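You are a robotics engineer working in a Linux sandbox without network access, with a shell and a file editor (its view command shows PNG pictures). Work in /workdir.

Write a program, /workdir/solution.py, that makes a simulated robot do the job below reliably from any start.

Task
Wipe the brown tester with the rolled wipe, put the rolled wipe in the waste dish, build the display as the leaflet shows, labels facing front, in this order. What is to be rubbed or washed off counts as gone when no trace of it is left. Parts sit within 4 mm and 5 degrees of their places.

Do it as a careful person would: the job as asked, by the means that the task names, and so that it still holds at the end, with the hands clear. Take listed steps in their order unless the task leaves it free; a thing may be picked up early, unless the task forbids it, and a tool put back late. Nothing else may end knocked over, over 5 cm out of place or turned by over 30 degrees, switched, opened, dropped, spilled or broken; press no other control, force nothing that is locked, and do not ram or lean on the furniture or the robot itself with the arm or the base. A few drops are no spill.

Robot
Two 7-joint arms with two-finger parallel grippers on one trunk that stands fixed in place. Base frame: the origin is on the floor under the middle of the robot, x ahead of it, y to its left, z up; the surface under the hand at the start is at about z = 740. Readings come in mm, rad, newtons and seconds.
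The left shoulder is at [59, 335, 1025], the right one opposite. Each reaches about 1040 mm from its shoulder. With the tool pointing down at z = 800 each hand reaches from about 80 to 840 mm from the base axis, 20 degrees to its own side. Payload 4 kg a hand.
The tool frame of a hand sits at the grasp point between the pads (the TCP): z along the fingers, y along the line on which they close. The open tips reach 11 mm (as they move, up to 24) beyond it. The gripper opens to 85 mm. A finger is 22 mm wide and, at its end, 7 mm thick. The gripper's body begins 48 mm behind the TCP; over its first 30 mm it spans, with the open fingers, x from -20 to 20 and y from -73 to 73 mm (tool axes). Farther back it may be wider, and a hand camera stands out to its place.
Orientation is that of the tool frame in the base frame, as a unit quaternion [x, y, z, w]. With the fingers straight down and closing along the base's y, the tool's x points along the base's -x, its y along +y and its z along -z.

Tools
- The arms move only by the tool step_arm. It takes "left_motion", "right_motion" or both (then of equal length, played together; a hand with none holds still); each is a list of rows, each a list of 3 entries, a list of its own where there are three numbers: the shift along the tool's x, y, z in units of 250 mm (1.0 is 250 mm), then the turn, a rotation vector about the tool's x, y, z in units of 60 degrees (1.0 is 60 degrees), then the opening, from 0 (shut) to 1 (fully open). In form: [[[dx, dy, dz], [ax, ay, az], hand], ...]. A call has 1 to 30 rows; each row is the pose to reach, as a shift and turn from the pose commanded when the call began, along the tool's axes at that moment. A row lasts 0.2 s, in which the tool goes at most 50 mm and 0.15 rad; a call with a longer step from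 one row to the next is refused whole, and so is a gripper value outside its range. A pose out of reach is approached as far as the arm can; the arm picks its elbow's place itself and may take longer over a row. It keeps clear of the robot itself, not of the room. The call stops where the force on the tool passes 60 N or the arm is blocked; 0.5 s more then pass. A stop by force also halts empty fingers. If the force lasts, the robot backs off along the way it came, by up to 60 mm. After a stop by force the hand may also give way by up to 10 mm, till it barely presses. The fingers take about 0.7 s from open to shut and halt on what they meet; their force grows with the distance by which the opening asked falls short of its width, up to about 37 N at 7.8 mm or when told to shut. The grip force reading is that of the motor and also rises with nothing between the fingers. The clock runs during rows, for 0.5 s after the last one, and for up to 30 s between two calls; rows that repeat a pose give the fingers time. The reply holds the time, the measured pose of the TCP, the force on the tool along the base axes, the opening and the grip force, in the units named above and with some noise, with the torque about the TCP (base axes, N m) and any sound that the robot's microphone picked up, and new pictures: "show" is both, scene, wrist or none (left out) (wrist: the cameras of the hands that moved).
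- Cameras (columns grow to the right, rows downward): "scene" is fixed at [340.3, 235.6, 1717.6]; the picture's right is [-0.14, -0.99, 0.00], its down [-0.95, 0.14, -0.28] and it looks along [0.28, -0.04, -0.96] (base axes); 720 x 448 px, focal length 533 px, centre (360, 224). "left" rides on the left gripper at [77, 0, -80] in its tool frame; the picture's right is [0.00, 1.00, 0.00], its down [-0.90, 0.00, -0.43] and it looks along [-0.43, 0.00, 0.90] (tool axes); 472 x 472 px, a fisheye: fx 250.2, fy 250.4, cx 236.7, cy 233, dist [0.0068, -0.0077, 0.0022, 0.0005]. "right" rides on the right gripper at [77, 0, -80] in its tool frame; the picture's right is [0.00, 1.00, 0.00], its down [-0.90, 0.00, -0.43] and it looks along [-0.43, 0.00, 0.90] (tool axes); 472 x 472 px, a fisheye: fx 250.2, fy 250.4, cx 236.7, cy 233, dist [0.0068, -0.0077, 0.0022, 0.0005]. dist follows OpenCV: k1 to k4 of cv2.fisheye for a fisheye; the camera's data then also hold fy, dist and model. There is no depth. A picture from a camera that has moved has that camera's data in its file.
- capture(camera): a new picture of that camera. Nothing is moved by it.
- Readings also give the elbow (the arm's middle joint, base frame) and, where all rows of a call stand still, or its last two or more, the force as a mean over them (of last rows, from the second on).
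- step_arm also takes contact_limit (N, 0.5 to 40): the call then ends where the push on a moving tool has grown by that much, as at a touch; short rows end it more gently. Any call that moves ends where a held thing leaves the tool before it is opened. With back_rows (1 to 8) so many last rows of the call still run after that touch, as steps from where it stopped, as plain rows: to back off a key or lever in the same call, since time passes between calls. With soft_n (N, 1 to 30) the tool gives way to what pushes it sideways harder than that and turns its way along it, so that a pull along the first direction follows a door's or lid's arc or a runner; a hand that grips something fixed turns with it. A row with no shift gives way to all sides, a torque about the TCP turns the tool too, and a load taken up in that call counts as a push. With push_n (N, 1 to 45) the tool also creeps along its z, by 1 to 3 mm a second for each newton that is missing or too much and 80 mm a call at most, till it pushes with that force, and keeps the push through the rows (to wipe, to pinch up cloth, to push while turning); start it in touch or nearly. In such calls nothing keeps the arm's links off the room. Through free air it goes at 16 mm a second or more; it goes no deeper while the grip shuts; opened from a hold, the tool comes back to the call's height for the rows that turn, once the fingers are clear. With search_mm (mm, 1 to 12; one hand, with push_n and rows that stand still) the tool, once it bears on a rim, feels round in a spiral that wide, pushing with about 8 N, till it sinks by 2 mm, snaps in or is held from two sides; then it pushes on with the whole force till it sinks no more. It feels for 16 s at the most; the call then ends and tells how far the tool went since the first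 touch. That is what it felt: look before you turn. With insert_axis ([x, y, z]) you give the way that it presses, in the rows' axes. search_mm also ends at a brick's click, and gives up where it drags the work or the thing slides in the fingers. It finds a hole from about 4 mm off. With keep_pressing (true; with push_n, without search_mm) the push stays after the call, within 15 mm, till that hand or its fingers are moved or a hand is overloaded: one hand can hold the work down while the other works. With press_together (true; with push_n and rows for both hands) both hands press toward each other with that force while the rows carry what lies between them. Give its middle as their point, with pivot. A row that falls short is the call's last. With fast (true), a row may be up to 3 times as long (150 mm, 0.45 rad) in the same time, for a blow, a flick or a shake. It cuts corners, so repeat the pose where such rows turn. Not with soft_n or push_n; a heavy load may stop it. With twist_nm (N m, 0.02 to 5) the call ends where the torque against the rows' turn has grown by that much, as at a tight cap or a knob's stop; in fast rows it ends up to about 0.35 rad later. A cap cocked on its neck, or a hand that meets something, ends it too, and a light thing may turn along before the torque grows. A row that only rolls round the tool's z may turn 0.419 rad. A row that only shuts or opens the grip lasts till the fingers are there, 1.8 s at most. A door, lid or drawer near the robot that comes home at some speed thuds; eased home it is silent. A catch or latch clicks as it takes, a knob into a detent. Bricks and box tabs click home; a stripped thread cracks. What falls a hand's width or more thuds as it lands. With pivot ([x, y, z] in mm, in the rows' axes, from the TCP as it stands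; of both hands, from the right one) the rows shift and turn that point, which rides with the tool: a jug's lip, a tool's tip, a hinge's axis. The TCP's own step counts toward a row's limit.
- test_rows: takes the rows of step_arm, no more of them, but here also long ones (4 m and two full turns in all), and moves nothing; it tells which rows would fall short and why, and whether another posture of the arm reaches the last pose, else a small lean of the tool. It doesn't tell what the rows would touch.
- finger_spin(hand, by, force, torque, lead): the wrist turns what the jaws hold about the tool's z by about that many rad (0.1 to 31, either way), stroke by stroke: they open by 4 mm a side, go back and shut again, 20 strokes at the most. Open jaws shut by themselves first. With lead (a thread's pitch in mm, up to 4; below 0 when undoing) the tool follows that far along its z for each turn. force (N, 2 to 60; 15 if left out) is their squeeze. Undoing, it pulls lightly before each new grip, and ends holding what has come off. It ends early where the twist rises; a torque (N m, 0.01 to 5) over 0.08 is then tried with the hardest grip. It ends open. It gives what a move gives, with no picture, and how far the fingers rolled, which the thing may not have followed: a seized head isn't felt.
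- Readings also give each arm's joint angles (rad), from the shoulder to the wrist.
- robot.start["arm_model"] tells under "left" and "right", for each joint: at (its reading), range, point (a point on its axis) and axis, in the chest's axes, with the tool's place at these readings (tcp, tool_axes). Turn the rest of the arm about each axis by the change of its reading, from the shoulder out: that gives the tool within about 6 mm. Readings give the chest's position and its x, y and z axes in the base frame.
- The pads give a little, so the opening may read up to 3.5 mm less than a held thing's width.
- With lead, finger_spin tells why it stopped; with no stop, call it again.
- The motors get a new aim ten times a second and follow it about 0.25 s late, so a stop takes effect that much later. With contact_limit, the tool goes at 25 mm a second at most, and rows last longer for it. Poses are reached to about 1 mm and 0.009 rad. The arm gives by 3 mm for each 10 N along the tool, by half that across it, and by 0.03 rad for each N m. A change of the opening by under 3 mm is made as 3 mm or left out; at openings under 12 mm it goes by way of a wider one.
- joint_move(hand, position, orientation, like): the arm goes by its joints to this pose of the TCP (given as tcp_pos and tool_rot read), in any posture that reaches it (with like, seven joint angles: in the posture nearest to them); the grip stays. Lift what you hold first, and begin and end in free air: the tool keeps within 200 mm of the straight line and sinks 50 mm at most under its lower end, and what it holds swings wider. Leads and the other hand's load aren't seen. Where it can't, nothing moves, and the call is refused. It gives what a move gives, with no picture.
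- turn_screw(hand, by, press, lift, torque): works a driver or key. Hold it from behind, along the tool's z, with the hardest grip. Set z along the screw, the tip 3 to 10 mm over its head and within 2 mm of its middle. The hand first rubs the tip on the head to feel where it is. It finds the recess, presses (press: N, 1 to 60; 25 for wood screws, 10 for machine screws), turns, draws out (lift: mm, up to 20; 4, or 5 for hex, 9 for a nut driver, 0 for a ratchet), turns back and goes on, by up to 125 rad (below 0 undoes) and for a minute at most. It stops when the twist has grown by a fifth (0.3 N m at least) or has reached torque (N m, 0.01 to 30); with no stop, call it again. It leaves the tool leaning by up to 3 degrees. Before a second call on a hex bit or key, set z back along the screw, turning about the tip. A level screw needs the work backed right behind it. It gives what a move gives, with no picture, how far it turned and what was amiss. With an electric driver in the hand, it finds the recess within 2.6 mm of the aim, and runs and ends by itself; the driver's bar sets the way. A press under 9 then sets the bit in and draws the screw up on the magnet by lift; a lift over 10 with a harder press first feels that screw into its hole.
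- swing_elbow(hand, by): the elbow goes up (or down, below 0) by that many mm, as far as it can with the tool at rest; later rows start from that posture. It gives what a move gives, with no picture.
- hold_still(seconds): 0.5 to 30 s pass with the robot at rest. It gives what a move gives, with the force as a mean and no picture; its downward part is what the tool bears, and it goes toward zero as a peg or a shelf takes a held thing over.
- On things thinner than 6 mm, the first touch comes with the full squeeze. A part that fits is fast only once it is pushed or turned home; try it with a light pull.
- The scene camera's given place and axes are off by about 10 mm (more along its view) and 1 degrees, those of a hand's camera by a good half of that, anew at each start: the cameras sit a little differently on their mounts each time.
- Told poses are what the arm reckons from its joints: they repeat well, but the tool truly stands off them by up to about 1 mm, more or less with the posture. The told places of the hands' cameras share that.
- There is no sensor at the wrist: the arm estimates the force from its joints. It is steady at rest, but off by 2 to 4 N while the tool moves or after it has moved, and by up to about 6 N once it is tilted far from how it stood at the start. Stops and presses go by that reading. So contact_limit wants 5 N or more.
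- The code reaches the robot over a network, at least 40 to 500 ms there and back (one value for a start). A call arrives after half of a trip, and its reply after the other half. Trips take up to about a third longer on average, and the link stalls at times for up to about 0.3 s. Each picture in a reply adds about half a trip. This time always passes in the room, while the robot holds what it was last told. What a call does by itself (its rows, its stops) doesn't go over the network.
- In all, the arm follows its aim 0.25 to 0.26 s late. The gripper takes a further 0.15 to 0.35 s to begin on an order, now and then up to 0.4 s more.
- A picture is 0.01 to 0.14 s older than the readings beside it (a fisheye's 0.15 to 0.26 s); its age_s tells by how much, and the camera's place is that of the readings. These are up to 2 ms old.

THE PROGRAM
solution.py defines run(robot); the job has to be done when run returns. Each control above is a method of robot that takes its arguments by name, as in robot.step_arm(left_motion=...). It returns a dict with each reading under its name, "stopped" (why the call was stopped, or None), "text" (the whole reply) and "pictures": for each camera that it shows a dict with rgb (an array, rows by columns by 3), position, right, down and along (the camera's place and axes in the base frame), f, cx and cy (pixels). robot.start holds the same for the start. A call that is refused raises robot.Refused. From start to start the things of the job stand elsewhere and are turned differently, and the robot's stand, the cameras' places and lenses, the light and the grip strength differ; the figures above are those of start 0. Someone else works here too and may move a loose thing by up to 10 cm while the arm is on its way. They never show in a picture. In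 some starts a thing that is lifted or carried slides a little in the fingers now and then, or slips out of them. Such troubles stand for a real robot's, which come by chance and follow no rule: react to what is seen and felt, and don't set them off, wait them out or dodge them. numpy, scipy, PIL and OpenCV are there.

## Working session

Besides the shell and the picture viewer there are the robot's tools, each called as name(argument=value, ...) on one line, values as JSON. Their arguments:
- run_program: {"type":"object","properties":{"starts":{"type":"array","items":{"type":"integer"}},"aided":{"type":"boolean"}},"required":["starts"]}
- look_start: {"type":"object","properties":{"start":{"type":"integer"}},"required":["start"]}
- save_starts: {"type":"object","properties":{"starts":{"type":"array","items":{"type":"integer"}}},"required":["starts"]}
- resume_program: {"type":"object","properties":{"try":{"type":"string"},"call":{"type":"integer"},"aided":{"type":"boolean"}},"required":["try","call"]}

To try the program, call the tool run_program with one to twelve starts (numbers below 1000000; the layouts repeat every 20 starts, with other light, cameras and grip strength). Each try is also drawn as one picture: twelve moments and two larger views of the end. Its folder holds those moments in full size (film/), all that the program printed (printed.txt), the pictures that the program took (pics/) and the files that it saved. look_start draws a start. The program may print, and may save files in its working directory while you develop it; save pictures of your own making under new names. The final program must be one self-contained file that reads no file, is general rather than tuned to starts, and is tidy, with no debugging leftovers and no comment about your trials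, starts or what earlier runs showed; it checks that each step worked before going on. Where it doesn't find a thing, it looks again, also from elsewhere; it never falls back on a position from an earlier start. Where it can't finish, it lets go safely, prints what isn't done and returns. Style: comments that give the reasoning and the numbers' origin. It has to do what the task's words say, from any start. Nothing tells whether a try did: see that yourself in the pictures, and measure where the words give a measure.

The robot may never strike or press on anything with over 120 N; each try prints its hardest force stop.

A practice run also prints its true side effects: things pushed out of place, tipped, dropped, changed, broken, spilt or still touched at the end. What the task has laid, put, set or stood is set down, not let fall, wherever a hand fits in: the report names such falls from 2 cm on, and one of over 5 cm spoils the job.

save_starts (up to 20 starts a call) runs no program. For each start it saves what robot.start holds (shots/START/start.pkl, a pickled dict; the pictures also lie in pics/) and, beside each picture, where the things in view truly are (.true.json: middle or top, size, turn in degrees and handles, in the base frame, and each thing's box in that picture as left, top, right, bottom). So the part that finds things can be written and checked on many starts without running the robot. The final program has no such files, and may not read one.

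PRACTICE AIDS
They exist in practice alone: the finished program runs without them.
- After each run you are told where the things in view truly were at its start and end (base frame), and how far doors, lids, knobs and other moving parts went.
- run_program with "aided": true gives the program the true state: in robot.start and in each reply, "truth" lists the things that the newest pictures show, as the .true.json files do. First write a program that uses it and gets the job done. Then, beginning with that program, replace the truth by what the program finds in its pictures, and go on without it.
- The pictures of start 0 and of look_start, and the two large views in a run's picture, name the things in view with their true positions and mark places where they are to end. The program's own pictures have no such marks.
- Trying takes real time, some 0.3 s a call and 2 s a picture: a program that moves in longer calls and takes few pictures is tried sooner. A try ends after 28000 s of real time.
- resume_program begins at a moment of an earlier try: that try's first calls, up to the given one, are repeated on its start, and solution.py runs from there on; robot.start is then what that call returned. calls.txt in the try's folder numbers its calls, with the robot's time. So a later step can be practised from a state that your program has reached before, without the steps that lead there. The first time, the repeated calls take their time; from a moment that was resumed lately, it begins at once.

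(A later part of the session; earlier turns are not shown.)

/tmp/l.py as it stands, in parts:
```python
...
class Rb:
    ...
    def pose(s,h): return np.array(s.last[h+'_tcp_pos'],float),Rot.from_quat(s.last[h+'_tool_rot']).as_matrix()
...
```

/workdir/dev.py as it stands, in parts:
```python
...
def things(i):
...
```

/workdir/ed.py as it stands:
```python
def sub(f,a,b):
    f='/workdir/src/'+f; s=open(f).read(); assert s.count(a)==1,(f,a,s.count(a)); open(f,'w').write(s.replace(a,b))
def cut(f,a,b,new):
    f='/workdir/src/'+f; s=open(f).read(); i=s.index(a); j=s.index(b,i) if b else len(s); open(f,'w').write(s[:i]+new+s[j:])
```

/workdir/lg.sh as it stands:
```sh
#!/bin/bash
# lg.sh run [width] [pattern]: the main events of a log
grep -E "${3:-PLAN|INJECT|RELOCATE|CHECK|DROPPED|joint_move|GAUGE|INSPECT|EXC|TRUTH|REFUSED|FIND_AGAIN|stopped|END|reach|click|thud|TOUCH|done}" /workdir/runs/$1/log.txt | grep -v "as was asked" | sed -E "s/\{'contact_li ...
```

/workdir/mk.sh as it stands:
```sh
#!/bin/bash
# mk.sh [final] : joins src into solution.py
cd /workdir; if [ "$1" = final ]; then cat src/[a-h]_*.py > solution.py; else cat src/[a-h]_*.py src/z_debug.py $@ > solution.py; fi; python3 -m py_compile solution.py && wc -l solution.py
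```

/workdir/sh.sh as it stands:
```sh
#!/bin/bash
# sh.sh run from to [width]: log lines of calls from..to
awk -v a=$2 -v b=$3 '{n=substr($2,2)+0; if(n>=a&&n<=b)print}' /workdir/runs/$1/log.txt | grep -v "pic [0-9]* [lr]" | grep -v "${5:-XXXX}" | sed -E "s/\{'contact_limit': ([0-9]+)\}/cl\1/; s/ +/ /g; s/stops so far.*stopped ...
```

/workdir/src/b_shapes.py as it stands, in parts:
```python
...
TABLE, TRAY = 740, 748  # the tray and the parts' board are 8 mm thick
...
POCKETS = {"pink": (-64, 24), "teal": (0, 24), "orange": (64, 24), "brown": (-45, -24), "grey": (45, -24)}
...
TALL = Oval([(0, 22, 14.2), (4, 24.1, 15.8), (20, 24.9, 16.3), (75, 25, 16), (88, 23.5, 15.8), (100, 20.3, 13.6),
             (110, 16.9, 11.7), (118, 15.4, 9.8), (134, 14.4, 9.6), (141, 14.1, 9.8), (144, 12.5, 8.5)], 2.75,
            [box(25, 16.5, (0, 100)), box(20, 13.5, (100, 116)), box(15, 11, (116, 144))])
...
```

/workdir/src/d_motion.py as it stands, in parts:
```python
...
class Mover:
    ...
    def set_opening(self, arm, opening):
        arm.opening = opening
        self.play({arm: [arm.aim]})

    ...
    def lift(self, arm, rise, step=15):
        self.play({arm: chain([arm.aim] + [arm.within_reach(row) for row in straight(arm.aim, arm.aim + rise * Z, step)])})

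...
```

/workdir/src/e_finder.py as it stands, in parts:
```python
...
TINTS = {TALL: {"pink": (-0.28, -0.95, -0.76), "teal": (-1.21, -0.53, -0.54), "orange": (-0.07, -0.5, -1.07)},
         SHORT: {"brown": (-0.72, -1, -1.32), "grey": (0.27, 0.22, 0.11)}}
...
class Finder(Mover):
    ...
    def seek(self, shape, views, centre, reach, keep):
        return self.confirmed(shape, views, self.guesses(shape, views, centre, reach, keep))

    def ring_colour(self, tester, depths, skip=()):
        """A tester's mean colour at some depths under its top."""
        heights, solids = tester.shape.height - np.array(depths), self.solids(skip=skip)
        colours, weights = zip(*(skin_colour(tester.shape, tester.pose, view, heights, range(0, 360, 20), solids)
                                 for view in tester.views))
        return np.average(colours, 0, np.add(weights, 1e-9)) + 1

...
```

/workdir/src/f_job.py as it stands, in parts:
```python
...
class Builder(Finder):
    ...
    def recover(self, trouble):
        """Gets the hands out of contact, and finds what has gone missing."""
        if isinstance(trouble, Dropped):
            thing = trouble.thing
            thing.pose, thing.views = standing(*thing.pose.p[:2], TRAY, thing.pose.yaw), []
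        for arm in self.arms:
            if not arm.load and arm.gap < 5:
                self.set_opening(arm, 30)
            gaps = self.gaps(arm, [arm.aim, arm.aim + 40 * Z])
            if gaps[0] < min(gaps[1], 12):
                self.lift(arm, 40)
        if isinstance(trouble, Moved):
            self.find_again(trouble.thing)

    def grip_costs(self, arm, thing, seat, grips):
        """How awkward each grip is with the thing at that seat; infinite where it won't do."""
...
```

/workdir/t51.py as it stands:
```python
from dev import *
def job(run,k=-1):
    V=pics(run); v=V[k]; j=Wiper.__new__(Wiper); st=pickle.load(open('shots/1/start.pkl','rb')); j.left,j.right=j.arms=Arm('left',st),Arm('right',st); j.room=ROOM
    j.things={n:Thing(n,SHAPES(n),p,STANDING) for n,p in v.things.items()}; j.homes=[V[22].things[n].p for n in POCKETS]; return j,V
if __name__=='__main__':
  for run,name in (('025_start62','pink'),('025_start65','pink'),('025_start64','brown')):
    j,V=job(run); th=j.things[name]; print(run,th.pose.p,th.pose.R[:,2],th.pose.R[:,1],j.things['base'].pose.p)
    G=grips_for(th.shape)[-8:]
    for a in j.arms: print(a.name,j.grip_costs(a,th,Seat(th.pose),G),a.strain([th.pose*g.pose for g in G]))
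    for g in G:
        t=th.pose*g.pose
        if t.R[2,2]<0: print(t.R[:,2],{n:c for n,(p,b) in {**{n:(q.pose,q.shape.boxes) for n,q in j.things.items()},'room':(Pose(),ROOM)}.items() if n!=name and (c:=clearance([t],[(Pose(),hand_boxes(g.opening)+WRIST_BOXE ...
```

View /workdir/v/a.png

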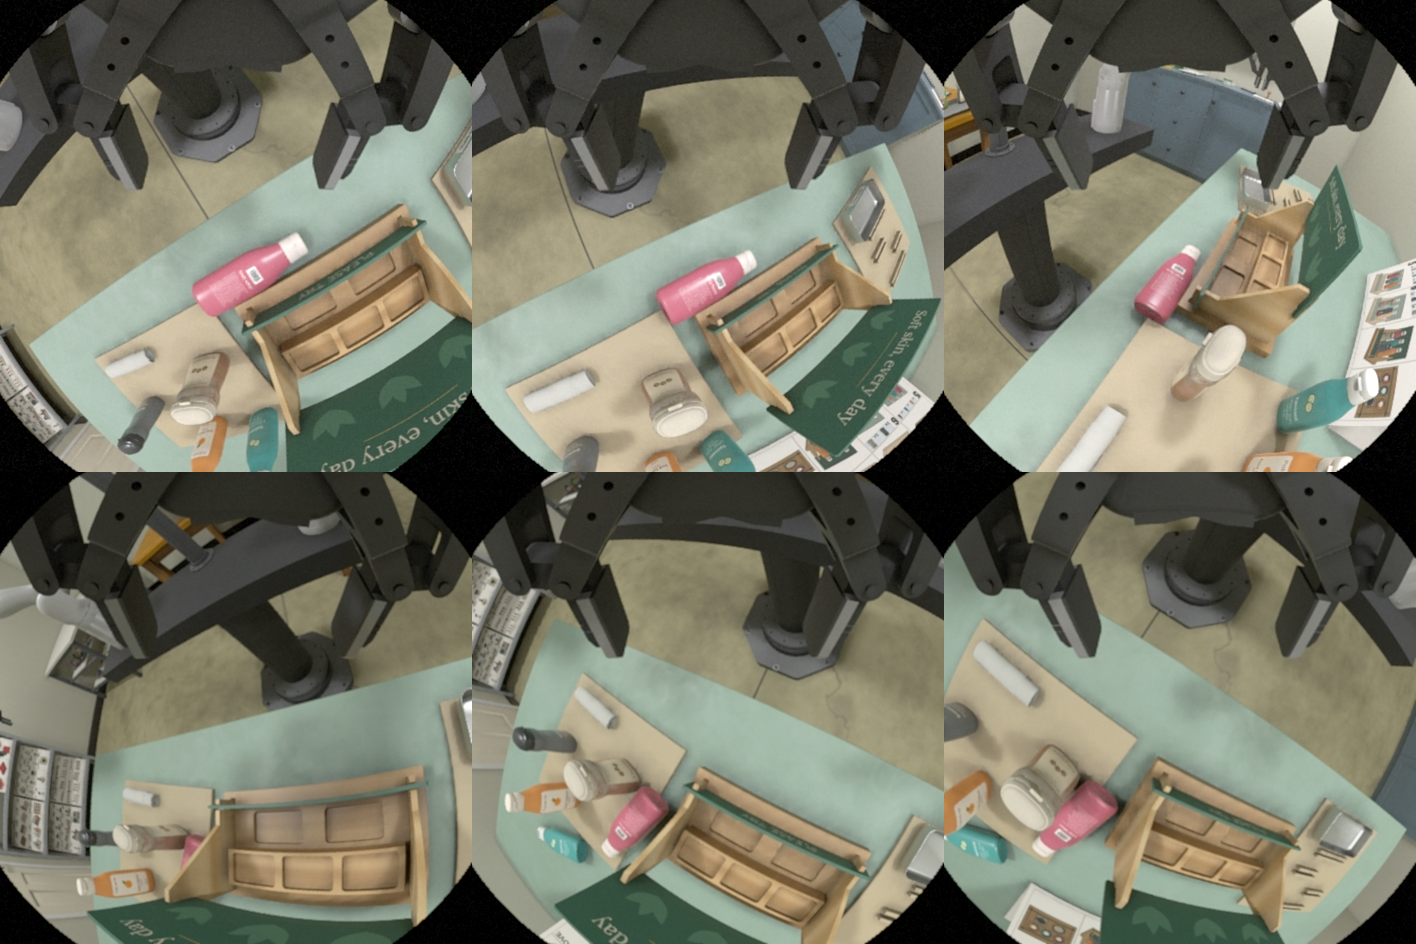

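```bash
cd /workdir; cp -r src src_025; python3 - <<'E'
from ed import *
sub('f_job.py','''            if not arm.load and arm.gap < 5:
                self.set_opening(arm, 30)
            gaps = self.gaps(arm, [arm.aim, arm.aim + 40 * Z])
            if gaps[0] < min(gaps[1], 12):
                self.lift(arm, 40)
''','''            gaps = self.gaps(arm, [arm.aim, arm.aim + 40 * Z])
            emptied = not arm.load and arm.gap < 5
            if emptied or gaps[0] < min(gaps[1], 12):
                self.lift(arm, 40)
            if emptied:  # only now, or the opening fingers would push what lies under them
                self.set_opening(arm, 30)
''')
E
./mk.sh
```

```text
1802 solution.py
```

run_program(starts=[72,74,75,77,78,79])

```text
start 72: the program ran to its end; ended at 948 s after 408 calls; force stops 0; side effects: none; picture: runs/026_start72/film.png
truly, at the start (base frame, mm): rolled wipe middle [568.0, -304.0, 757.0], its own corners [[558.0, -253.0, 764.0], [557.0, -273.0, 762.0], [572.0, -273.0, 749.0], [570.0, -248.0, 752.0]], 11% lying open; brown tester middle [594.0, -164.0, 801.0], turned -86.0 degrees; display dish top [552.0, 330.0, 752.0], turned -84.0 degrees; side cheek middle [692.0, 421.0, 810.0], turned -84.0 degrees; side cheek middle [654.0, 326.0, 810.0], turned -84.0 degrees; header card middle [743.0, 381.0, 805.0], turned -84.0 degrees; front rail middle [602.0, 366.0, 764.0], turned -84.0 degrees; pink tester middle [750.0, -325.0, 816.0], turned 151.0 degrees; teal tester middle [731.0, -133.0, 816.0], turned -67.0 degrees; orange tester middle [727.0, -220.0, 816.0], turned -74.0 degrees; grey tester middle [663.0, -314.0, 801.0], turned -69.0 degrees; brown tester's flip lid middle [594.0, -164.0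, 858.0], turned to -0.0 degrees (shut 0.0, open 150.0); grey tester's flip lid middle [663.0, -314.0, 858.0], turned to -0.0 degrees (shut 0.0, open 150.0); orange tester's flip lid middle [726.0, -221.0, 887.0], turned to -0.0 degrees (shut 0.0, open 150.0); pink tester's flip lid middle [750.0, -324.0, 887.0], turned to -0.0 degrees (shut 0.0, open 150.0); teal tester's flip lid middle [730.0, -133.0, 887.0], turned to -0.0 degrees (shut 0.0, open 150.0)
truly, at the end (base frame, mm): rolled wipe middle [549.0, 323.0, 762.0], its own corners [[552.0, 374.0, 765.0], [545.0, 355.0, 768.0], [527.0, 347.0, 753.0], [537.0, 371.0, 753.0]], 13% lying open; brown tester middle [511.0, -158.0, 763.0], turned -91.0 degrees; display dish top [549.0, 329.0, 752.0], turned -83.0 degrees; side cheek middle [625.0, -32.0, 811.0], turned 0.0 degrees; side cheek middle [625.0, 184.0, 811.0], turned 0.0 degrees; header card middle [677.0, 81.0, 896.0], turned -90.0 degrees; front rail middle [573.0, 72.0, 782.0], turned -90.0 degrees; pink tester middle [614.0, -89.0, 760.0], turned -106.0 degrees; teal tester middle [731.0, -133.0, 816.0], turned -67.0 degrees; orange tester middle [601.0, 154.0, 808.0], turned -125.0 degrees; grey tester middle [663.0, -314.0, 801.0], turned -69.0 degrees; orange tester's flip lid middle [544.0, 195.0, 817.0], turned to -0.0 degrees (shut 0.0, open 150.0); waste dish middle [549.0, 329.0, 762.0], turned -83.0 degrees; display base middle [625.0, 70.0, 763.0], turned -90.0 degrees; parts board middle [637.0, 370.0, 751.0], turned -84.0 degrees; pink tester's flip lid middle [546.0, -70.0, 752.0], turned to -0.0 degrees (shut 0.0, open 150.0)
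truly, parts that move: brown tester's flip lid turns from 0 (shut) to 150 (open) degrees: -0 at the start, -0 to -0 on the way, -0 at the end; grey tester's flip lid turns from 0 (shut) to 150 (open) degrees: -0 at the start, -0 to -0 on the way, -0 at the end; orange tester's flip lid turns from 0 (shut) to 150 (open) degrees: -0 at the start, -0 to -0 on the way, -0 at the end; pink tester's flip lid turns from 0 (shut) to 150 (open) degrees: -0 at the start, -0 to -0 on the way, -0 at the end; teal tester's flip lid turns from 0 (shut) to 150 (open) degrees: -0 at the start, -0 to -0 on the way, -0 at the end
Stopped: the left arm has no free way to [510.  72. 913.]. Not done: set the pink in the display; set the teal in the display; set the orange in the display; set the brown in the display; set the grey in the display; check the display.

start 74: the program ran to its end; ended at 1253 s after 524 calls; force stops 0; side effects: none; picture: runs/026_start74/film.png
truly, at the start (base frame, mm): rolled wipe middle [542.0, -307.0, 757.0], its own corners [[547.0, -255.0, 764.0], [540.0, -274.0, 762.0], [555.0, -279.0, 749.0], [560.0, -254.0, 752.0]], 11% lying open; brown tester middle [608.0, -180.0, 801.0], turned -103.0 degrees; display dish top [555.0, 322.0, 752.0], turned -83.0 degrees; side cheek middle [695.0, 414.0, 810.0], turned -83.0 degrees; side cheek middle [657.0, 319.0, 810.0], turned -83.0 degrees; header card middle [746.0, 374.0, 805.0], turned -83.0 degrees; front rail middle [606.0, 358.0, 764.0], turned -83.0 degrees; pink tester middle [717.0, -372.0, 816.0], turned 72.0 degrees; teal tester middle [747.0, -191.0, 816.0], turned -84.0 degrees; orange tester middle [704.0, -260.0, 816.0], turned -31.0 degrees; grey tester middle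 [630.0, -344.0, 801.0], turned -86.0 degrees; grey tester's flip lid middle [630.0, -344.0, 858.0], turned to -0.0 degrees (shut 0.0, open 150.0); pink tester's flip lid middle [718.0, -373.0, 887.0], turned to -0.0 degrees (shut 0.0, open 150.0); orange tester's flip lid middle [704.0, -261.0, 887.0], turned to -0.0 degrees (shut 0.0, open 150.0); brown tester's flip lid middle [607.0, -180.0, 858.0], turned to -0.0 degrees (shut 0.0, open 150.0); parts board middle [644.0, -265.0, 744.0], turned -96.0 degrees
truly, at the end (base frame, mm): rolled wipe middle [574.0, 319.0, 763.0], its own corners [[577.0, 372.0, 766.0], [575.0, 352.0, 767.0], [554.0, 347.0, 773.0], [554.0, 369.0, 757.0]], 13% lying open; brown tester middle [601.0, 66.0, 807.0], turned -90.0 degrees; display dish top [556.0, 322.0, 752.0], turned -83.0 degrees; side cheek middle [625.0, -88.0, 811.0], turned 0.0 degrees; side cheek middle [625.0, 128.0, 811.0], turned 0.0 degrees; header card middle [677.0, 20.0, 896.0], turned -90.0 degrees; front rail middle [573.0, 20.0, 782.0], turned -90.0 degrees; pink tester middle [648.0, -44.0, 847.0], turned -93.0 degrees; teal tester middle [649.0, 19.0, 847.0], turned -92.0 degrees; orange tester middle [704.0, -260.0, 816.0], turned -31.0 degrees; grey tester middle [601.0, -26.0, 807.0], turned -89.0 degrees; waste dish middle [556.0, 322.0, 762.0], turned -83.0 degrees; parts board middle [640.0, 362.0, 751.0], turned -83.0 degrees; orange tester's flip lid middle [704.0, -261.0, 887.0], turned to -0.0 degrees (shut 0.0, open 150.0); parts board middle [644.0, -265.0, 744.0], turned -96.0 degrees
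truly, parts that move: grey tester's flip lid turns from 0 (shut) to 150 (open) degrees: -0 at the start, -0 to -0 on the way, -0 at the end; pink tester's flip lid turns from 0 (shut) to 150 (open) degrees: -0 at the start, -0 to -0 on the way, -0 at the end; orange tester's flip lid turns from 0 (shut) to 150 (open) degrees: -0 at the start, -0 to -0 on the way, -0 at the end; brown tester's flip lid turns from 0 (shut) to 150 (open) degrees: -0 at the start, -0 to 0.1 on the way, -0 at the end; teal tester's flip lid turns from 0 (shut) to 150 (open) degrees: -0 at the start, -0 to -0 on the way, -0 at the end
Not confirmed: the pink may not sit in its place.

start 75: the program ran to its end; ended at 1282 s after 471 calls; force stops 0; side effects: none; picture: runs/026_start75/film.png
truly, at the start (base frame, mm): rolled wipe middle [515.0, -179.0, 757.0], its own corners [[512.0, -127.0, 764.0], [508.0, -147.0, 762.0], [523.0, -149.0, 749.0], [524.0, -124.0, 752.0]], 11% lying open; brown tester middle [561.0, -44.0, 801.0], turned -95.0 degrees; display dish top [560.0, 423.0, 752.0], turned -94.0 degrees; side cheek middle [714.0, 488.0, 810.0], turned -94.0 degrees; side cheek middle [660.0, 401.0, 810.0], turned -94.0 degrees; header card middle [757.0, 440.0, 805.0], turned -94.0 degrees; front rail middle [616.0, 449.0, 764.0], turned -94.0 degrees; pink tester middle [708.0, -203.0, 816.0], turned -97.0 degrees; teal tester middle [717.0, -32.0, 816.0], turned 165.0 degrees; orange tester middle [684.0, -119.0, 816.0], turned -83.0 degrees; grey tester middle [621.0, -190.0, 801.0], turned -166.0 degrees; brown tester's flip lid middle [560.0, -44.0, 858.0], turned to -0.0 degrees (shut 0.0, open 150.0); waste dish middle [560.0, 423.0,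 762.0], turned -94.0 degrees; grey tester's flip lid middle [621.0, -190.0, 858.0], turned to -0.0 degrees (shut 0.0, open 150.0); display base middle [625.0, 170.0, 763.0], turned -90.0 degrees; orange tester's flip lid middle [683.0, -119.0, 887.0], turned to -0.0 degrees (shut 0.0, open 150.0)
truly, at the end (base frame, mm): rolled wipe middle [559.0, 417.0, 762.0], its own corners [[563.0, 469.0, 769.0], [557.0, 450.0, 766.0], [568.0, 448.0, 752.0], [582.0, 468.0, 755.0]], 12% lying open; brown tester middle [601.0, 214.0, 807.0], turned -88.0 degrees; display dish top [559.0, 423.0, 752.0], turned -93.0 degrees; side cheek middle [625.0, 62.0, 811.0], turned 0.0 degrees; side cheek middle [625.0, 278.0, 811.0], turned 0.0 degrees; header card middle [677.0, 170.0, 896.0], turned -90.0 degrees; front rail middle [573.0, 170.0, 782.0], turned -90.0 degrees; pink tester middle [649.0, 234.0, 847.0], turned -94.0 degrees; teal tester middle [648.0, 171.0, 847.0], turned -91.0 degrees; orange tester middle [648.0, 106.0, 847.0], turned -92.0 degrees; grey tester middle [601.0, 126.0, 807.0], turned -92.0 degrees; waste dish middle [559.0, 423.0, 762.0], turned -93.0 degrees; parts board middle [652.0, 447.0, 751.0], turned -94.0 degrees; pink tester's flip lid middle [649.0, 234.0, 918.0], turned to -0.0 degrees (shut 0.0, open 150.0); brown tester's flip lid middle [600.0, 214.0, 864.0], turned to -0.0 degrees (shut 0.0, open 150.0); teal tester's flip lid middle [648.0, 171.0, 918.0], turned to -0.0 degrees (shut 0.0, open 150.0)
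truly, parts that move: brown tester's flip lid turns from 0 (shut) to 150 (open) degrees: -0 at the start, -0 to 0.1 on the way, -0 at the end; grey tester's flip lid turns from 0 (shut) to 150 (open) degrees: -0 at the start, -0 to 0.1 on the way, -0 at the end; orange tester's flip lid turns from 0 (shut) to 150 (open) degrees: -0 at the start, -0 to -0 on the way, -0 at the end; pink tester's flip lid turns from 0 (shut) to 150 (open) degrees: -0 at the start, -0 to -0 on the way, -0 at the end; teal tester's flip lid turns from 0 (shut) to 150 (open) degrees: -0 at the start, -0 to -0 on the way, -0 at the end

start 77: the program ran to its end; ended at 1068 s after 450 calls; force stops 0; side effects: none; picture: runs/026_start77/film.png
truly, at the start (base frame, mm): rolled wipe middle [545.0, -314.0, 757.0], its own corners [[545.0, -261.0, 764.0], [540.0, -281.0, 762.0], [555.0, -284.0, 749.0], [558.0, -259.0, 752.0]], 11% lying open; brown tester middle [598.0, -181.0, 801.0], turned -98.0 degrees; display dish top [549.0, 343.0, 752.0], turned -105.0 degrees; side cheek middle [713.0, 376.0, 810.0], turned -105.0 degrees; side cheek middle [643.0, 302.0, 810.0], turned -105.0 degrees; header card middle [745.0, 321.0, 805.0], turned -105.0 degrees; front rail middle [609.0, 358.0, 764.0], turned -105.0 degrees; pink tester middle [736.0, -348.0, 816.0], turned -100.0 degrees; teal tester middle [753.0, -168.0, 816.0], turned -102.0 degrees; orange tester middle [717.0, -262.0, 816.0], turned -86.0 degrees; grey tester middle [636.0, -342.0, 801.0], turned -81.0 degrees; brown tester's flip lid middle [598.0, -181.0, 858.0], turned to -0.0 degrees (shut 0.0, open 150.0); grey tester's flip lid middle [636.0, -342.0, 858.0], turned to -0.0 degrees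 (shut 0.0, open 150.0); orange tester's flip lid middle [716.0, -262.0, 887.0], turned to -0.0 degrees (shut 0.0, open 150.0); pink tester's flip lid middle [736.0, -347.0, 887.0], turned to -0.0 degrees (shut 0.0, open 150.0); teal tester's flip lid middle [752.0, -168.0, 887.0], turned to -0.0 degrees (shut 0.0, open 150.0)
truly, at the end (base frame, mm): rolled wipe middle [546.0, 337.0, 763.0], its own corners [[559.0, 389.0, 768.0], [552.0, 370.0, 767.0], [539.0, 365.0, 763.0], [553.0, 387.0, 753.0]], 12% lying open; brown tester middle [601.0, 65.0, 807.0], turned -89.0 degrees; display dish top [548.0, 343.0, 752.0], turned -105.0 degrees; side cheek middle [625.0, -88.0, 811.0], turned 0.0 degrees; side cheek middle [625.0, 128.0, 811.0], turned 0.0 degrees; header card middle [678.0, 20.0, 896.0], turned -90.0 degrees; front rail middle [574.0, 19.0, 782.0], turned -90.0 degrees; pink tester middle [649.0, 84.0, 847.0], turned -90.0 degrees; teal tester middle [648.0, 21.0, 847.0], turned -90.0 degrees; orange tester middle [648.0, -42.0, 847.0], turned -90.0 degrees; grey tester middle [601.0, -25.0, 807.0], turned -91.0 degrees; waste dish middle [548.0, 343.0, 762.0], turned -105.0 degrees; parts board middle [644.0, 348.0, 751.0], turned -105.0 degrees; parts board middle [642.0, -262.0, 744.0], turned -91.0 degrees
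truly, parts that move: brown tester's flip lid turns from 0 (shut) to 150 (open) degrees: -0 at the start, -0 to -0 on the way, -0 at the end; grey tester's flip lid turns from 0 (shut) to 150 (open) degrees: -0 at the start, -0 to -0 on the way, -0 at the end; orange tester's flip lid turns from 0 (shut) to 150 (open) degrees: -0 at the start, -0 to -0 on the way, -0 at the end; pink tester's flip lid turns from 0 (shut) to 150 (open) degrees: -0 at the start, -0 to -0 on the way, -0 at the end; teal tester's flip lid turns from 0 (shut) to 150 (open) degrees: -0 at the start, -0 to -0 on the way, -0 at the end

start 78: the program ran to its end; ended at 1011 s after 415 calls; force stops 0; side effects: none; picture: runs/026_start78/film.png
truly, at the start (base frame, mm): rolled wipe middle [534.0, -314.0, 757.0], its own corners [[540.0, -262.0, 764.0], [533.0, -281.0, 762.0], [547.0, -287.0, 749.0], [553.0, -262.0, 752.0]], 11% lying open; brown tester middle [604.0, -190.0, 801.0], turned -105.0 degrees; display dish top [563.0, 336.0, 752.0], turned -87.0 degrees; side cheek middle [708.0, 419.0, 810.0], turned -87.0 degrees; side cheek middle [665.0, 326.0, 810.0], turned -87.0 degrees; header card middle [756.0, 376.0, 805.0], turned -87.0 degrees; front rail middle [615.0, 369.0, 764.0], turned -87.0 degrees; pink tester middle [719.0, -374.0, 816.0], turned -107.0 degrees; teal tester middle [743.0, -205.0, 816.0], turned -86.0 degrees; orange tester middle [711.0, -287.0, 816.0], turned -93.0 degrees; grey tester middle [640.0, -348.0, 801.0], turned -88.0 degrees; brown tester's flip lid middle [603.0, -190.0, 858.0], turned to -0.0 degrees (shut 0.0, open 150.0); grey tester's flip lid middle [640.0, -348.0, 858.0], turned to -0.0 degrees (shut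 0.0, open 150.0); orange tester's flip lid middle [710.0, -287.0, 887.0], turned to -0.0 degrees (shut 0.0, open 150.0); pink tester's flip lid middle [718.0, -373.0, 887.0], turned to -0.0 degrees (shut 0.0, open 150.0); teal tester's flip lid middle [742.0, -206.0, 887.0], turned to -0.0 degrees (shut 0.0, open 150.0)
truly, at the end (base frame, mm): rolled wipe middle [564.0, 328.0, 762.0], its own corners [[559.0, 380.0, 769.0], [558.0, 360.0, 766.0], [540.0, 353.0, 753.0], [579.0, 381.0, 756.0]], 13% lying open; brown tester middle [601.0, 65.0, 807.0], turned -89.0 degrees; display dish top [562.0, 336.0, 752.0], turned -87.0 degrees; side cheek middle [625.0, -88.0, 811.0], turned 0.0 degrees; side cheek middle [626.0, 128.0, 811.0], turned 0.0 degrees; header card middle [677.0, 21.0, 896.0], turned -90.0 degrees; front rail middle [574.0, 20.0, 782.0], turned -90.0 degrees; pink tester middle [648.0, 85.0, 847.0], turned -90.0 degrees; teal tester middle [648.0, 20.0, 847.0], turned -91.0 degrees; orange tester middle [648.0, -44.0, 847.0], turned -90.0 degrees; grey tester middle [640.0, -348.0, 801.0], turned -88.0 degrees; grey tester's flip lid middle [640.0, -348.0, 858.0], turned to -0.0 degrees (shut 0.0, open 150.0); waste dish middle [562.0, 336.0, 762.0], turned -87.0 degrees; parts board middle [651.0, 371.0, 751.0], turned -87.0 degrees; parts board middle [637.0, -276.0, 744.0], turned -98.0 degrees
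truly, parts that move: brown tester's flip lid turns from 0 (shut) to 150 (open) degrees: -0 at the start, -0 to -0 on the way, -0 at the end; grey tester's flip lid turns from 0 (shut) to 150 (open) degrees: -0 at the start, -0 to -0 on the way, -0 at the end; orange tester's flip lid turns from 0 (shut) to 150 (open) degrees: -0 at the start, -0 to -0 on the way, -0 at the end; pink tester's flip lid turns from 0 (shut) to 150 (open) degrees: -0 at the start, -0 to -0 on the way, -0 at the end; teal tester's flip lid turns from 0 (shut) to 150 (open) degrees: -0 at the start, -0 to -0 on the way, -0 at the end
Stopped: the right arm has no free way to [ 640. -349.  915.]. Not done: set the grey in the display; check the display.

start 79: the program ran to its end; ended at 1206 s after 454 calls; force stops 0; side effects: none; picture: runs/026_start79/film.png
truly, at the start (base frame, mm): rolled wipe middle [543.0, -317.0, 757.0], its own corners [[543.0, -264.0, 764.0], [538.0, -285.0, 762.0], [552.0, -288.0, 749.0], [555.0, -262.0, 752.0]], 11% lying open; brown tester middle [595.0, -184.0, 801.0], turned -97.0 degrees; display dish top [512.0, 294.0, 752.0], turned -97.0 degrees; side cheek middle [669.0, 350.0, 810.0], turned -97.0 degrees; side cheek middle [610.0, 267.0, 810.0], turned -97.0 degrees; header card middle [709.0, 299.0, 805.0], turned -97.0 degrees; front rail middle [569.0, 317.0, 764.0], turned -97.0 degrees; pink tester middle [734.0, -349.0, 816.0], turned -99.0 degrees; teal tester middle [738.0, -165.0, 816.0], turned 150.0 degrees; orange tester middle [715.0, -264.0, 816.0], turned -85.0 degrees; grey tester middle [645.0, -324.0, 801.0], turned -83.0 degrees; grey tester's flip lid middle [645.0, -324.0, 858.0], turned to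 -0.0 degrees (shut 0.0, open 150.0); brown tester's flip lid middle [594.0, -184.0, 858.0], turned to -0.0 degrees (shut 0.0, open 150.0); pink tester's flip lid middle [734.0, -349.0, 887.0], turned to -0.0 degrees (shut 0.0, open 150.0); orange tester's flip lid middle [714.0, -264.0, 887.0], turned to -0.0 degrees (shut 0.0, open 150.0); parts board middle [640.0, -264.0, 744.0], turned -90.0 degrees
truly, at the end (base frame, mm): rolled wipe middle [526.0, 284.0, 763.0], its own corners [[543.0, 335.0, 763.0], [535.0, 316.0, 766.0], [511.0, 316.0, 769.0], [520.0, 338.0, 758.0]], 13% lying open; brown tester middle [602.0, 65.0, 807.0], turned -91.0 degrees; display dish top [513.0, 294.0, 752.0], turned -97.0 degrees; side cheek middle [624.0, -88.0, 811.0], turned 0.0 degrees; side cheek middle [624.0, 128.0, 811.0], turned 0.0 degrees; header card middle [676.0, 20.0, 896.0], turned -90.0 degrees; front rail middle [572.0, 20.0, 782.0], turned -90.0 degrees; pink tester middle [648.0, 84.0, 847.0], turned -90.0 degrees; teal tester middle [649.0, 20.0, 847.0], turned -91.0 degrees; orange tester middle [648.0, -43.0, 847.0], turned -90.0 degrees; grey tester middle [602.0, -27.0, 807.0], turned -91.0 degrees; waste dish middle [513.0, 294.0, 762.0], turned -97.0 degrees; parts board middle [605.0, 313.0, 751.0], turned -97.0 degrees; parts board middle [640.0, -264.0, 744.0], turned -90.0 degrees
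truly, parts that move: grey tester's flip lid turns from 0 (shut) to 150 (open) degrees: -0 at the start, -0 to -0 on the way, -0 at the end; brown tester's flip lid turns from 0 (shut) to 150 (open) degrees: -0 at the start, -0 to -0 on the way, -0 at the end; pink tester's flip lid turns from 0 (shut) to 150 (open) degrees: -0 at the start, -0 to -0 on the way, -0 at the end; orange tester's flip lid turns from 0 (shut) to 150 (open) degrees: -0 at the start, -0 to -0 on the way, -0 at the end; teal tester's flip lid turns from 0 (shut) to 150 (open) degrees: -0 at the start, -0 to -0 on the way, -0 at the end
```

```bash
cd /workdir; ./lg.sh 026_start72 150 "PLAN|RELOCATE|CHECK|DROPPED|INSPECT|EXC|REFUSED|FIND_AGAIN|END|thud|done" | uniq | head -70
```

```text
#48 PLAN brown right tilt 0 width 55 -> (507.0 109.9 740.0 y-31.0 t0.0)
#100 LID_IS_CLEAN CHECK True
#100 WIPE_LID done
#129 SIDE_IS_CLEAN CHECK True
#138 SIDE_IS_CLEAN CHECK True
#150 SIDE_IS_CLEAN CHECK False
#160 SIDE_IS_CLEAN CHECK True
#169 SIDE_IS_CLEAN CHECK True
#172 WIPE_SIDES done
#180 DISH_IS_FILLED CHECK True
#180 DISCARD_WIPE done
#199 EXC in put_aside Moved the brown is not where it was
#207 FIND_AGAIN brown(588.7 -155.2 748.8 y-98.7 t0.2)
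#207 RECOVER done
#207 PUT_ASIDE done
#207 PLAN first cheek left tilt 0 width 6 -> (625.2 -38.1 749.3 y-0.0 t0.0)
#233 INSPECT first cheek True off [ 0.5 -0.2 0.3 0.1 -0.1 0.1]
#233 INSTALL first cheek done
#233 PLAN second cheek left tilt 0 width 6 -> (625.4 177.9 749.3 y-0.0 t0.0)
#256 INSPECT second cheek True off [-0.1 0.3 0. 0.1 0. -0. ]
#256 INSTALL second cheek done
#256 PLAN header left tilt 12 width 4 -> (677.3 69.9 838.5 y-90.0 t0.0)
#284 INSPECT header True off [-0.3 0.9 0.5 0.7 -0. -0.2]
#284 INSTALL header done
#284 PLAN rail left tilt 0 width 4 -> (573.3 70.0 766.0 y-90.0 t0.0)
#315 INSPECT rail True off [ 0.1 0.4 -0.1 0.2 -0. -0.1]
#315 INSTALL rail done
#321 PLAN orange right tilt 12 width 29 -> (510.0 69.9 740.0 y120.0 t0.0)
#332 DROPPED orange carry/place/travel/play [array([ 450.2, 519.9, 1010. ]), array([ 623.8, -123.7, 1050.6])]
#332 EXC in install Dropped the orange is not where it was
#340 RELOCATE orange 115 True (727.5 -221.2 747.6 y-73.6 t0.3)
#340 RELOCATE brown 115 True (564.0 -158.7 765.8 y-90.1 t93.3)
#340 FIND_AGAIN orange(727.5 -221.2 747.6 y-73.6 t0.3)
#340 RECOVER done
#342 PLAN orange right tilt 24 width 29 -> (649.3 133.9 779.0 y-90.0 t0.0)
#361 INSPECT orange False off [-128.6 -0.6 -0. 0.1 0.4 0.2]
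#361 PLAN orange left tilt 12 width 29 -> (649.3 133.9 779.0 y-90.0 t0.0)
#373 DROPPED orange carry/pick/move/play [array([645.9, 133.9, 966.9]), array([ 449.8, -520.1, 1009.7])]
#373 EXC in install Dropped the orange is not where it was
#381 RELOCATE orange 115 False (648.8 135.0 748.0 y-89.7 t0.0)
#393 RELOCATE orange 200 True (639.2 115.7 783.1 y41.7 t72.4)
#393 FIND_AGAIN orange(639.2 115.7 783.1 y41.7 t72.4)
#393 RECOVER done
#393 PLAN orange left tilt 12 width 29 -> (510.0 139.9 740.0 y0.0 t0.0)
#404 EXC in install NoWay the left arm has no free way to [510. 142. 913.]
#405 RECOVER done
#405 EXC in install NoWay the left arm has no free way to [510. 72. 913.]
#405 RECOVER done
#405 EXC in install NoWay the left arm has no free way to [510. 72. 913.]
#405 RECOVER done
#405 EXC in install NoWay the left arm has no free way to [510. 72. 913.]
#405 RECOVER done
#405 EXC in install NoWay the left arm has no free way to [510. 72. 913.]
#405 RECOVER done
#405 EXC in install NoWay the left arm has no free way to [510. 72. 913.]
#408 END
```

```bash
cd /workdir; ./lg.sh 026_start74 150 "SURVEY|PLAN|RELOCATE|CHECK|DROPPED|INSPECT|EXC|REFUSED|FIND_AGAIN|END|thud|READ_L" | uniq | head -70; grep SURVEY runs/026_start74/log.txt
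```

```text
#42 SURVEY bias [-0.7 -0.8 0. ] base(624.5 19.1 740.0 y-90.1 t0.0) header(750.3 374.0 748.2 y-83.6 t5.5) first cheek(695.2 413.0 748.3 y-83.5 t0.2) se
#47 READ_LABEL brown 0.99 yaw -103
#47 PLAN brown right tilt 0 width 55 -> (507.0 119.1 740.0 y-31.0 t0.0)
#106 LID_IS_CLEAN CHECK True
#134 SIDE_IS_CLEAN CHECK True
#143 SIDE_IS_CLEAN CHECK True
#155 SIDE_IS_CLEAN CHECK True
#164 SIDE_IS_CLEAN CHECK True
#175 DISH_IS_FILLED CHECK True
#194 PLAN first cheek left tilt 12 width 6 -> (624.4 -88.9 749.3 y-0.1 t0.0)
#219 INSPECT first cheek True off [0.5 0.3 0.4 0.2 0.1 0.4]
#219 PLAN second cheek left tilt 0 width 6 -> (624.7 127.1 749.3 y-0.1 t0.0)
#239 INSPECT second cheek True off [0.4 0.8 0.1 0.2 0.1 0.1]
#239 PLAN header left tilt 12 width 4 -> (676.5 19.0 838.5 y-90.1 t0.0)
#270 INSPECT header True off [-0.2 -0. 0.8 0.2 0.1 -0.1]
#270 PLAN rail left tilt 0 width 4 -> (572.5 19.1 766.0 y-90.1 t0.0)
#303 INSPECT rail True off [ 0.4 0. -1.8 0.4 -0.7 -0. ]
#308 READ_LABEL orange 0.28 yaw 73
#310 READ_LABEL orange 0.57 yaw 75
#312 READ_LABEL orange 1.25 yaw 75
#312 PLAN orange right tilt 0 width 29 -> (510.0 19.1 740.0 y30.0 t0.0)
#334 PLAN orange right tilt 12 width 29 -> (648.6 83.0 779.0 y-90.1 t0.0)
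#356 INSPECT orange False off [-127.1 0.5 0.2 1.1 -0.4 1.3]
#356 PLAN orange left tilt 12 width 29 -> (648.6 83.0 779.0 y-90.1 t0.0)
#380 INSPECT orange False off [-129. -0.8 -0.1 0.4 0.4 1.8]
#380 PLAN orange left tilt 12 width 29 -> (648.6 83.0 779.0 y-90.1 t0.0)
#405 INSPECT orange False off [-127.6 1.4 -0.1 0.6 0.4 2.2]
#408 READ_LABEL teal 0.97 yaw -80
#408 PLAN teal right tilt 12 width 29 -> (648.5 19.0 779.0 y-90.1 t0.0)
#433 INSPECT teal True off [ 0.8 1. 0. 0.5 0.1 -1.6]
#433 PLAN orange left tilt 12 width 29 -> (648.5 -45.0 779.0 y-90.1 t0.0)
#457 INSPECT orange True off [ 0. -0.7 0.2 0.6 0.3 -3.6]
#457 PLAN brown right tilt 12 width 55 -> (600.6 64.1 754.0 y-90.1 t0.0)
#479 INSPECT brown True off [ 0. 0.9 -0. 0.5 -0.7 1. ]
#483 READ_LABEL grey 0.86 yaw -85
#483 PLAN grey right tilt 12 width 55 -> (600.5 -25.9 754.0 y-90.1 t0.0)
#505 INSPECT grey True off [-0.3 -0.5 -0.8 0. 0.9 -1.3]
#522 INSPECT first cheek True off [-0.8 0.6 0.3 0.1 0. -0. ]
#522 INSPECT second cheek True off [-0.6 0.8 0.1 0.2 0.1 0. ]
#522 INSPECT header True off [-0.2 -0.1 0.7 0.3 0.1 -0.1]
#522 INSPECT rail True off [ 0.3 0.2 -1.5 0.5 -0.7 -0.1]
#522 INSPECT orange True off [-0.2 -0.7 0.1 0.5 0.2 -2.8]
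#522 INSPECT teal True off [ 0.8 -0. 0.1 0.5 0. -0.6]
#522 INSPECT orange True off [-0.2 -0.8 0.1 0.4 0.2 -2.7]
#522 INSPECT brown True off [ 0.1 0.6 0.1 0.5 -0.7 -0.8]
#522 INSPECT grey True off [-0.4 -0.4 -0.8 0. 0.9 0.5]
#524 END
 107.0 #42 SURVEY bias [-0.7 -0.8  0. ] base(624.5 19.1 740.0 y-90.1 t0.0) header(750.3 374.0 748.2 y-83.6 t5.5) first cheek(695.2 413.0 748.3 y-83.5 t0.2) second cheek(657.3 318.2 748.1 y-83.5 t0.1) rail(605.7 357.4 747.9 y-83.6 t0.4) dish(554.9 321.6 747.8 y-83.6 t0.0) pink(717.0 -373.2 747.8 y-107.0 t0.0) teal(746.7 -191.5 747.9 y-80.6 t0.1) orange(717.0 -373.2 747.8 y-107.0 t0.0) brown(606.9 -181.1 747.9 y-103.2 t0.0) grey(629.5 -344.9 747.8 y-85.0 t0.1) wipe(540.8 -308.4 748.5 y-97.6 t0.0)
```

```bash
cd /workdir; ./lg.sh 026_start78 150 "PLAN|CHECK|DROPPED|EXC|REFUSED|FIND_AGAIN|END|thud" | uniq | tail -32 | head -24; for r in 75 77 79; do echo; ./lg.sh 026_start$r 150 "CHECK|DROPPED|EXC|REFUSED|FIND_AGAIN|thud" | sed -E 's/_IS_[A-Z]+ CHECK//' | tr '\n' ' ' | cut -c1-900; done
```

```text
#48 PLAN brown right tilt 0 width 55 -> (507.0 119.8 740.0 y-31.0 t0.0)
#103 LID_IS_CLEAN CHECK True
#131 SIDE_IS_CLEAN CHECK True
#140 SIDE_IS_CLEAN CHECK True
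#152 SIDE_IS_CLEAN CHECK True
#161 SIDE_IS_CLEAN CHECK True
#172 DISH_IS_FILLED CHECK True
#191 PLAN first cheek left tilt 12 width 6 -> (625.3 -88.2 749.3 y0.0 t0.0)
#217 PLAN second cheek left tilt 0 width 6 -> (625.2 127.8 749.3 y0.0 t0.0)
#239 PLAN header left tilt 12 width 4 -> (677.3 19.8 838.5 y-90.0 t0.0)
#268 PLAN rail left tilt 0 width 4 -> (573.3 19.8 766.0 y-90.0 t0.0)
#304 PLAN pink right tilt 12 width 29 -> (649.2 83.8 779.0 y-90.0 t0.0)
#332 PLAN teal right tilt 12 width 29 -> (649.3 19.8 779.0 y-90.0 t0.0)
#363 PLAN orange right tilt 12 width 29 -> (649.3 -44.2 779.0 y-90.0 t0.0)
#388 PLAN brown right tilt 12 width 55 -> (601.2 64.8 754.0 y-90.0 t0.0)
#413 PLAN grey right tilt 0 width 55 -> (601.3 -25.2 754.0 y-90.0 t0.0)
#413 EXC in install NoWay the right arm has no free way to [ 640. -349. 915.]
#413 PLAN grey right tilt 0 width 55 -> (601.3 -25.2 754.0 y-90.0 t0.0)
#413 EXC in install NoWay the right arm has no free way to [ 640. -349. 915.]
#413 PLAN grey right tilt 0 width 55 -> (601.3 -25.2 754.0 y-90.0 t0.0)
#413 EXC in install NoWay the right arm has no free way to [ 640. -349. 915.]
#413 PLAN grey right tilt 0 width 55 -> (601.3 -25.2 754.0 y-90.0 t0.0)
#413 EXC in install NoWay the right arm has no free way to [ 640. -349. 915.]
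#413 PLAN grey right tilt 0 width 55 -> (601.3 -25.2 754.0 y-90.0 t0.0)

#107 LID True #134 SIDE True #143 SIDE True #155 SIDE True #164 SIDE True #175 DISH True 

#101 LID True #130 SIDE True #139 SIDE True #151 SIDE True #160 SIDE True #171 DISH True 

#98 LID True #125 SIDE True #134 SIDE True #146 SIDE True #155 SIDE True #166 DISH True 
```

```bash
cd /workdir; cat > t52.py <<'E'
from t51 import *
for run in ('026_start72','026_start74'):
    j,V=job(run,20); views=[v for v in V[:18] if v.hand=='right']
    print(run,[v.k for v in views])
    known={n:t for n,t in j.things.items() if n not in POCKETS and n!='wipe'}; j.things=dict(known)
    c=j.seek(TALL,views,(650,j.things['base'].pose.p[1]-290,TRAY),(190,260),8)
    for t in c:
        f=lambda:np.log(j.ring_colour(t,(40,34))/j.ring_colour(t,(4,2)))
        s=f(); j.things['x']=t; s2=f(); del j.things['x']
        print(t.pose.p,s,s2,[round(np.linalg.norm(s-q),2) for q in TINTS[TALL].values()],[round(np.linalg.norm(s2-q),2) for q in TINTS[TALL].values()])
E
python3 t52.py; ./sh.sh 026_start78 404 415 220 FIT; ./sh.sh 026_start72 192 200 200; ./sh.sh 026_start72 328 332 200;  ./sh.sh 026_start72 400 405 220 FIT | head -12
```

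```text
026_start72 [0, 1, 2, 3, 4, 5, 6, 7, 8]
[ 730.4  -133.95  748.05] [-1.14 -0.48 -0.49] [-0.38 -0.16 -0.17] [np.float64(1.02), np.float64(0.1), np.float64(1.21)] [np.float64(0.99), np.float64(0.98), np.float64(1.01)]
[ 749.49 -325.6   748.08] [-0.23 -0.91 -0.71] [-0.07 -0.28 -0.26] [np.float64(0.08), np.float64(1.07), np.float64(0.57)] [np.float64(0.86), np.float64(1.2), np.float64(0.84)]
[ 726.23 -220.85  748.19] [-0.05 -0.47 -1.04] [-0.07 -0.26 -0.48] [np.float64(0.6), np.float64(1.26), np.float64(0.04)] [np.float64(0.77), np.float64(1.17), np.float64(0.64)]
026_start74 [0, 1, 2, 3, 4, 5, 6, 7, 8]
[ 747.35 -190.69  747.86] [-1.18 -0.49 -0.5 ] [-0.42 -0.17 -0.18] [np.float64(1.05), np.float64(0.07), np.float64(1.25)] [np.float64(0.98), np.float64(0.94), np.float64(1.01)]
[ 717.67 -372.41  747.82] [-0.23 -0.92 -0.71] [-0.09 -0.26 -0.24] [np.float64(0.08), np.float64(1.06), np.float64(0.58)] [np.float64(0.89), np.float64(1.2), np.float64(0.87)]
[ 704.72 -260.66  747.88] [-0.05 -0.48 -1.05] [-0.01 -0.15 -0.32] [np.float64(0.6), np.float64(1.27), np.float64(0.04)] [np.float64(0.95), np.float64(1.28), np.float64(0.83)]
#404 settle/move R5 [598.9 64.3 871.9] o54.5 F[-0.3 0. -0.4] q[0.3 1.2 -1.3 1.1 1.3 1.5 1.9] 
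#405 place/move cl8 R4 [599.1 65. 861.2] o54.5 F[-1.3 -0.9 0.7] q[0.3 1.2 -1.3 1.1 1.4 1.5 1.9] TOUCH4
#406 release/set_opening R1 [599.1 65. 861.2] o71.3 F[-1. -0.8 0.4] q[0.3 1.2 -1.3 1.1 1.4 1.5 1.9] 
#407 release/lift R4 [599.1 64.7 921.6] o71.3 F[-1.3 -0.6 -2.2] q[0.3 1.2 -1.4 1. 1.3 1.6 2. ] 
#408 look/travel L5 [584.4 204.7 959.2] o13.9 F[-2.6 -0.1 1.6] q[-1. 1. -1.2 1.9 -0.2 0.4 -2.2] 
#410 IS_SEATED INSPECT brown True off [1. 0.8 0.2 0.6 -1. 0.9]
#410 INSTALL brown done
#411 park/travel L20 [450.3 520.2 1010.4] o13.9 F[-0.1 -0.3 -0.4] q[-1.2 0.6 -1.2 1.5 0.5 1.4 -1.5] 
#412 look/travel R19 [577. -312.7 918.9] o71.3 F[-1.2 0.5 -3.1] q[-0.6 0.9 -1.4 2.1 1.8 1.2 1.6] 
#413 READ_LABEL grey 0.93 yaw -86
#413 PLAN grey right tilt 0 width 55 -> (601.3 -25.2 754.0 y-90.0 t0.0)
#413 EXC in install NoWay the right arm has no free way to [640. -349. 915.]
#413 RECOVER done
#413 PLAN grey right tilt 0 width 55 -> (601.3 -25.2 754.0 y-90.0 t0.0)
#413 EXC in install NoWay the right arm has no free way to [640. -349. 915.]
#413 RECOVER done
#413 PLAN grey right tilt 0 width 55 -> (601.3 -25.2 754.0 y-90.0 t0.0)
#413 EXC in install NoWay the right arm has no free way to [640. -349. 915.]
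#413 RECOVER done
#413 PLAN grey right tilt 0 width 55 -> (601.3 -25.2 754.0 y-90.0 t0.0)
#413 EXC in install NoWay the right arm has no free way to [640. -349. 915.]
#413 RECOVER done
#413 PLAN grey right tilt 0 width 55 -> (601.3 -25.2 754.0 y-90.0 t0.0)
#413 EXC in install NoWay the right arm has no free way to [640. -349. 915.]
#413 RECOVER done
#413 PLAN grey right tilt 0 width 55 -> (601.3 -25.2 754.0 y-90.0 t0.0)
#413 EXC in install NoWay the right arm has no free way to [640. -349. 915.]
#413 RECOVER done
#413 PLAN grey right tilt 0 width 55 -> (601.3 -25.2 754.0 y-90.0 t0.0)
#413 EXC in install NoWay the right arm has no free way to [640. -349. 915.]
#413 RECOVER done
#413 PLAN grey right tilt 0 width 55 -> (601.3 -25.2 754.0 y-90.0 t0.0)
#413 EXC in install NoWay the right arm has no free way to [640. -349. 915.]
#414 park/travel R26 [500.5 -439.2 974.9] o71.3 F[-0.2 0.2 0.1] q[-1.1 0.7 -1.5 1.8 1. 1.2 -0.3] 
#415 park/travel R18 [450.1 -520. 1010.6] o71.3 F[0.7 0. -0.2] q[-1.1 0.6 -1.1 1.5 0.5 1.4 -1.5] 
#415 END
#192 settle/move R2 [597.8 -166.1 866.6] o54.4 F[-1.2 -0.6 -0.8] q[0.4 0.9 0.3 1.2 -0.3 1.3 -0.2] 
#193 settle/move R2 [598.5 -165.3 865.9] o54.4 F[-1.3 -0.2 -0.3] q[0.4 0.9 0.3 1.2 -0.3 1.3 -0.2] 
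#194 place/move cl8 R3 [598.6 -164.8 863.8] o54.4 F[-0.3 -1.1 1.2] q[0.4 0.9 0.3 1.2 -0.3 1.3 -0.2] TOUCH3
#195 release/set_opening R1 [598.6 -164.8 863.8] o74.4 F[-0.1 -1.2 1.1] q[0.4 0.9 0.3 1.2 -0.3 1.3 -0.2] 
#196 release/lift R4 [598.5 -164.6 924.5] o74.4 F[-1. -0.6 -1.4] q[0.4 0.8 0.3 1.1 -0.2 1.4 -0.2] 
#197 look/travel L5 [455.4 -147.2 954.6] o18.4 F[-2.5 -0.8 2. ] q[0.6 0.8 -0.9 2. 2.1 1.2 1.5] 
#199 FIT two_views/anchored BASE [44] sup 0.79 n 119 (624.1 70.3 739.7 y-90.0 t0.0) d [-0.3 -1.2 -0.3 -0. -0. 0. ]
#199 FIT two_views/anchored BASE [45] sup 0.89 n 330 (625.2 70.3 739.5 y-90.0 t0.0) d [-0.4 -0.1 -0.5 0. -0. 0. ]
#199 FIT carry/refit SHORT [44, 45] sup 0.28 n 277 (595.7 -163.4 749.5 y-73.7 t0.1) d [-0.6 0.7 -0. -0. -0. 16.1]
#199 EXC in put_aside Moved the brown is not where it was
#200 park/travel L27 [452.9 186.2 982.5] o18.4 F[-1.9 -0.3 0.4] q[-0.8 0.7 -1.7 2.2 1.2 0.9 -0.1] 
#328 settle/move R2 [748.1 -327.9 889.1] o45.1 F[-1. -0.4 0.8] q[-0.4 1.3 -1.5 0.8 1.2 1.5 0.7] 
#329 settle/move R2 [748.5 -327. 890.5] o45.1 F[-1.2 -1.2 0.8] q[-0.4 1.3 -1.5 0.8 1.2 1.5 0.6] 
#330 grasp/set_opening R1 [748.9 -327.4 890.3] o29.5 F[-0.1 -0.3 0.7] q[-0.4 1.3 -1.5 0.8 1.2 1.5 0.6] 
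#331 pick/move R5 [748.7 -327.6 935. ] o29.5 F[-1. 0.7 -1.6] q[-0.4 1.2 -1.5 0.7 1.1 1.6 0.7] 
#332 DROPPED orange carry/place/travel/play [array([450.2, 519.9, 1010. ]), array([623.8, -123.7, 1050.6])]
#332 EXC in install Dropped the orange is not where it was
#400 settle/move L3 [537.7 211.8 819.3] o45.1 F[-0.8 -0.6 0.6] q[-1. 1.7 -0.7 2.2 -1.9 1. -2.5] 
#401 settle/move L2 [536.9 210.7 819.2] o45.1 F[-0.5 -1.3 1.2] q[-1. 1.7 -0.7 2.2 -1.9 1. -2.5] 
#402 settle/move L2 [537.1 212.3 818.2] o45.1 F[0. 1.7 1.6] q[-1. 1.7 -0.7 2.2 -1.8 1. -2.5] 
#403 grasp/set_opening L1 [537.1 212.2 818.1] o29.5 F[0. 1.8 1.6] q[-1. 1.7 -0.7 2.2 -1.8 1. -2.5] 
#404 pick/move L5 [536.4 211.9 863.5] o29.5 F[-2.3 0.3 -1.4] q[-1. 1.6 -0.7 2.3 -1.9 1. -2.5] 
#404 EXC in install NoWay the left arm has no free way to [510. 142. 913.]
#405 recover/lift L3 [536.7 212.2 903.5] o29.5 F[-1.8 1. -0.6] q[-1. 1.5 -0.8 2.3 -2. 1. -2.5] 
#405 RECOVER done
#405 EXC in install NoWay the left arm has no free way to [510. 72. 913.]
#405 RECOVER done
#405 EXC in install NoWay the left arm has no free way to [510. 72. 913.]
#405 RECOVER done
```

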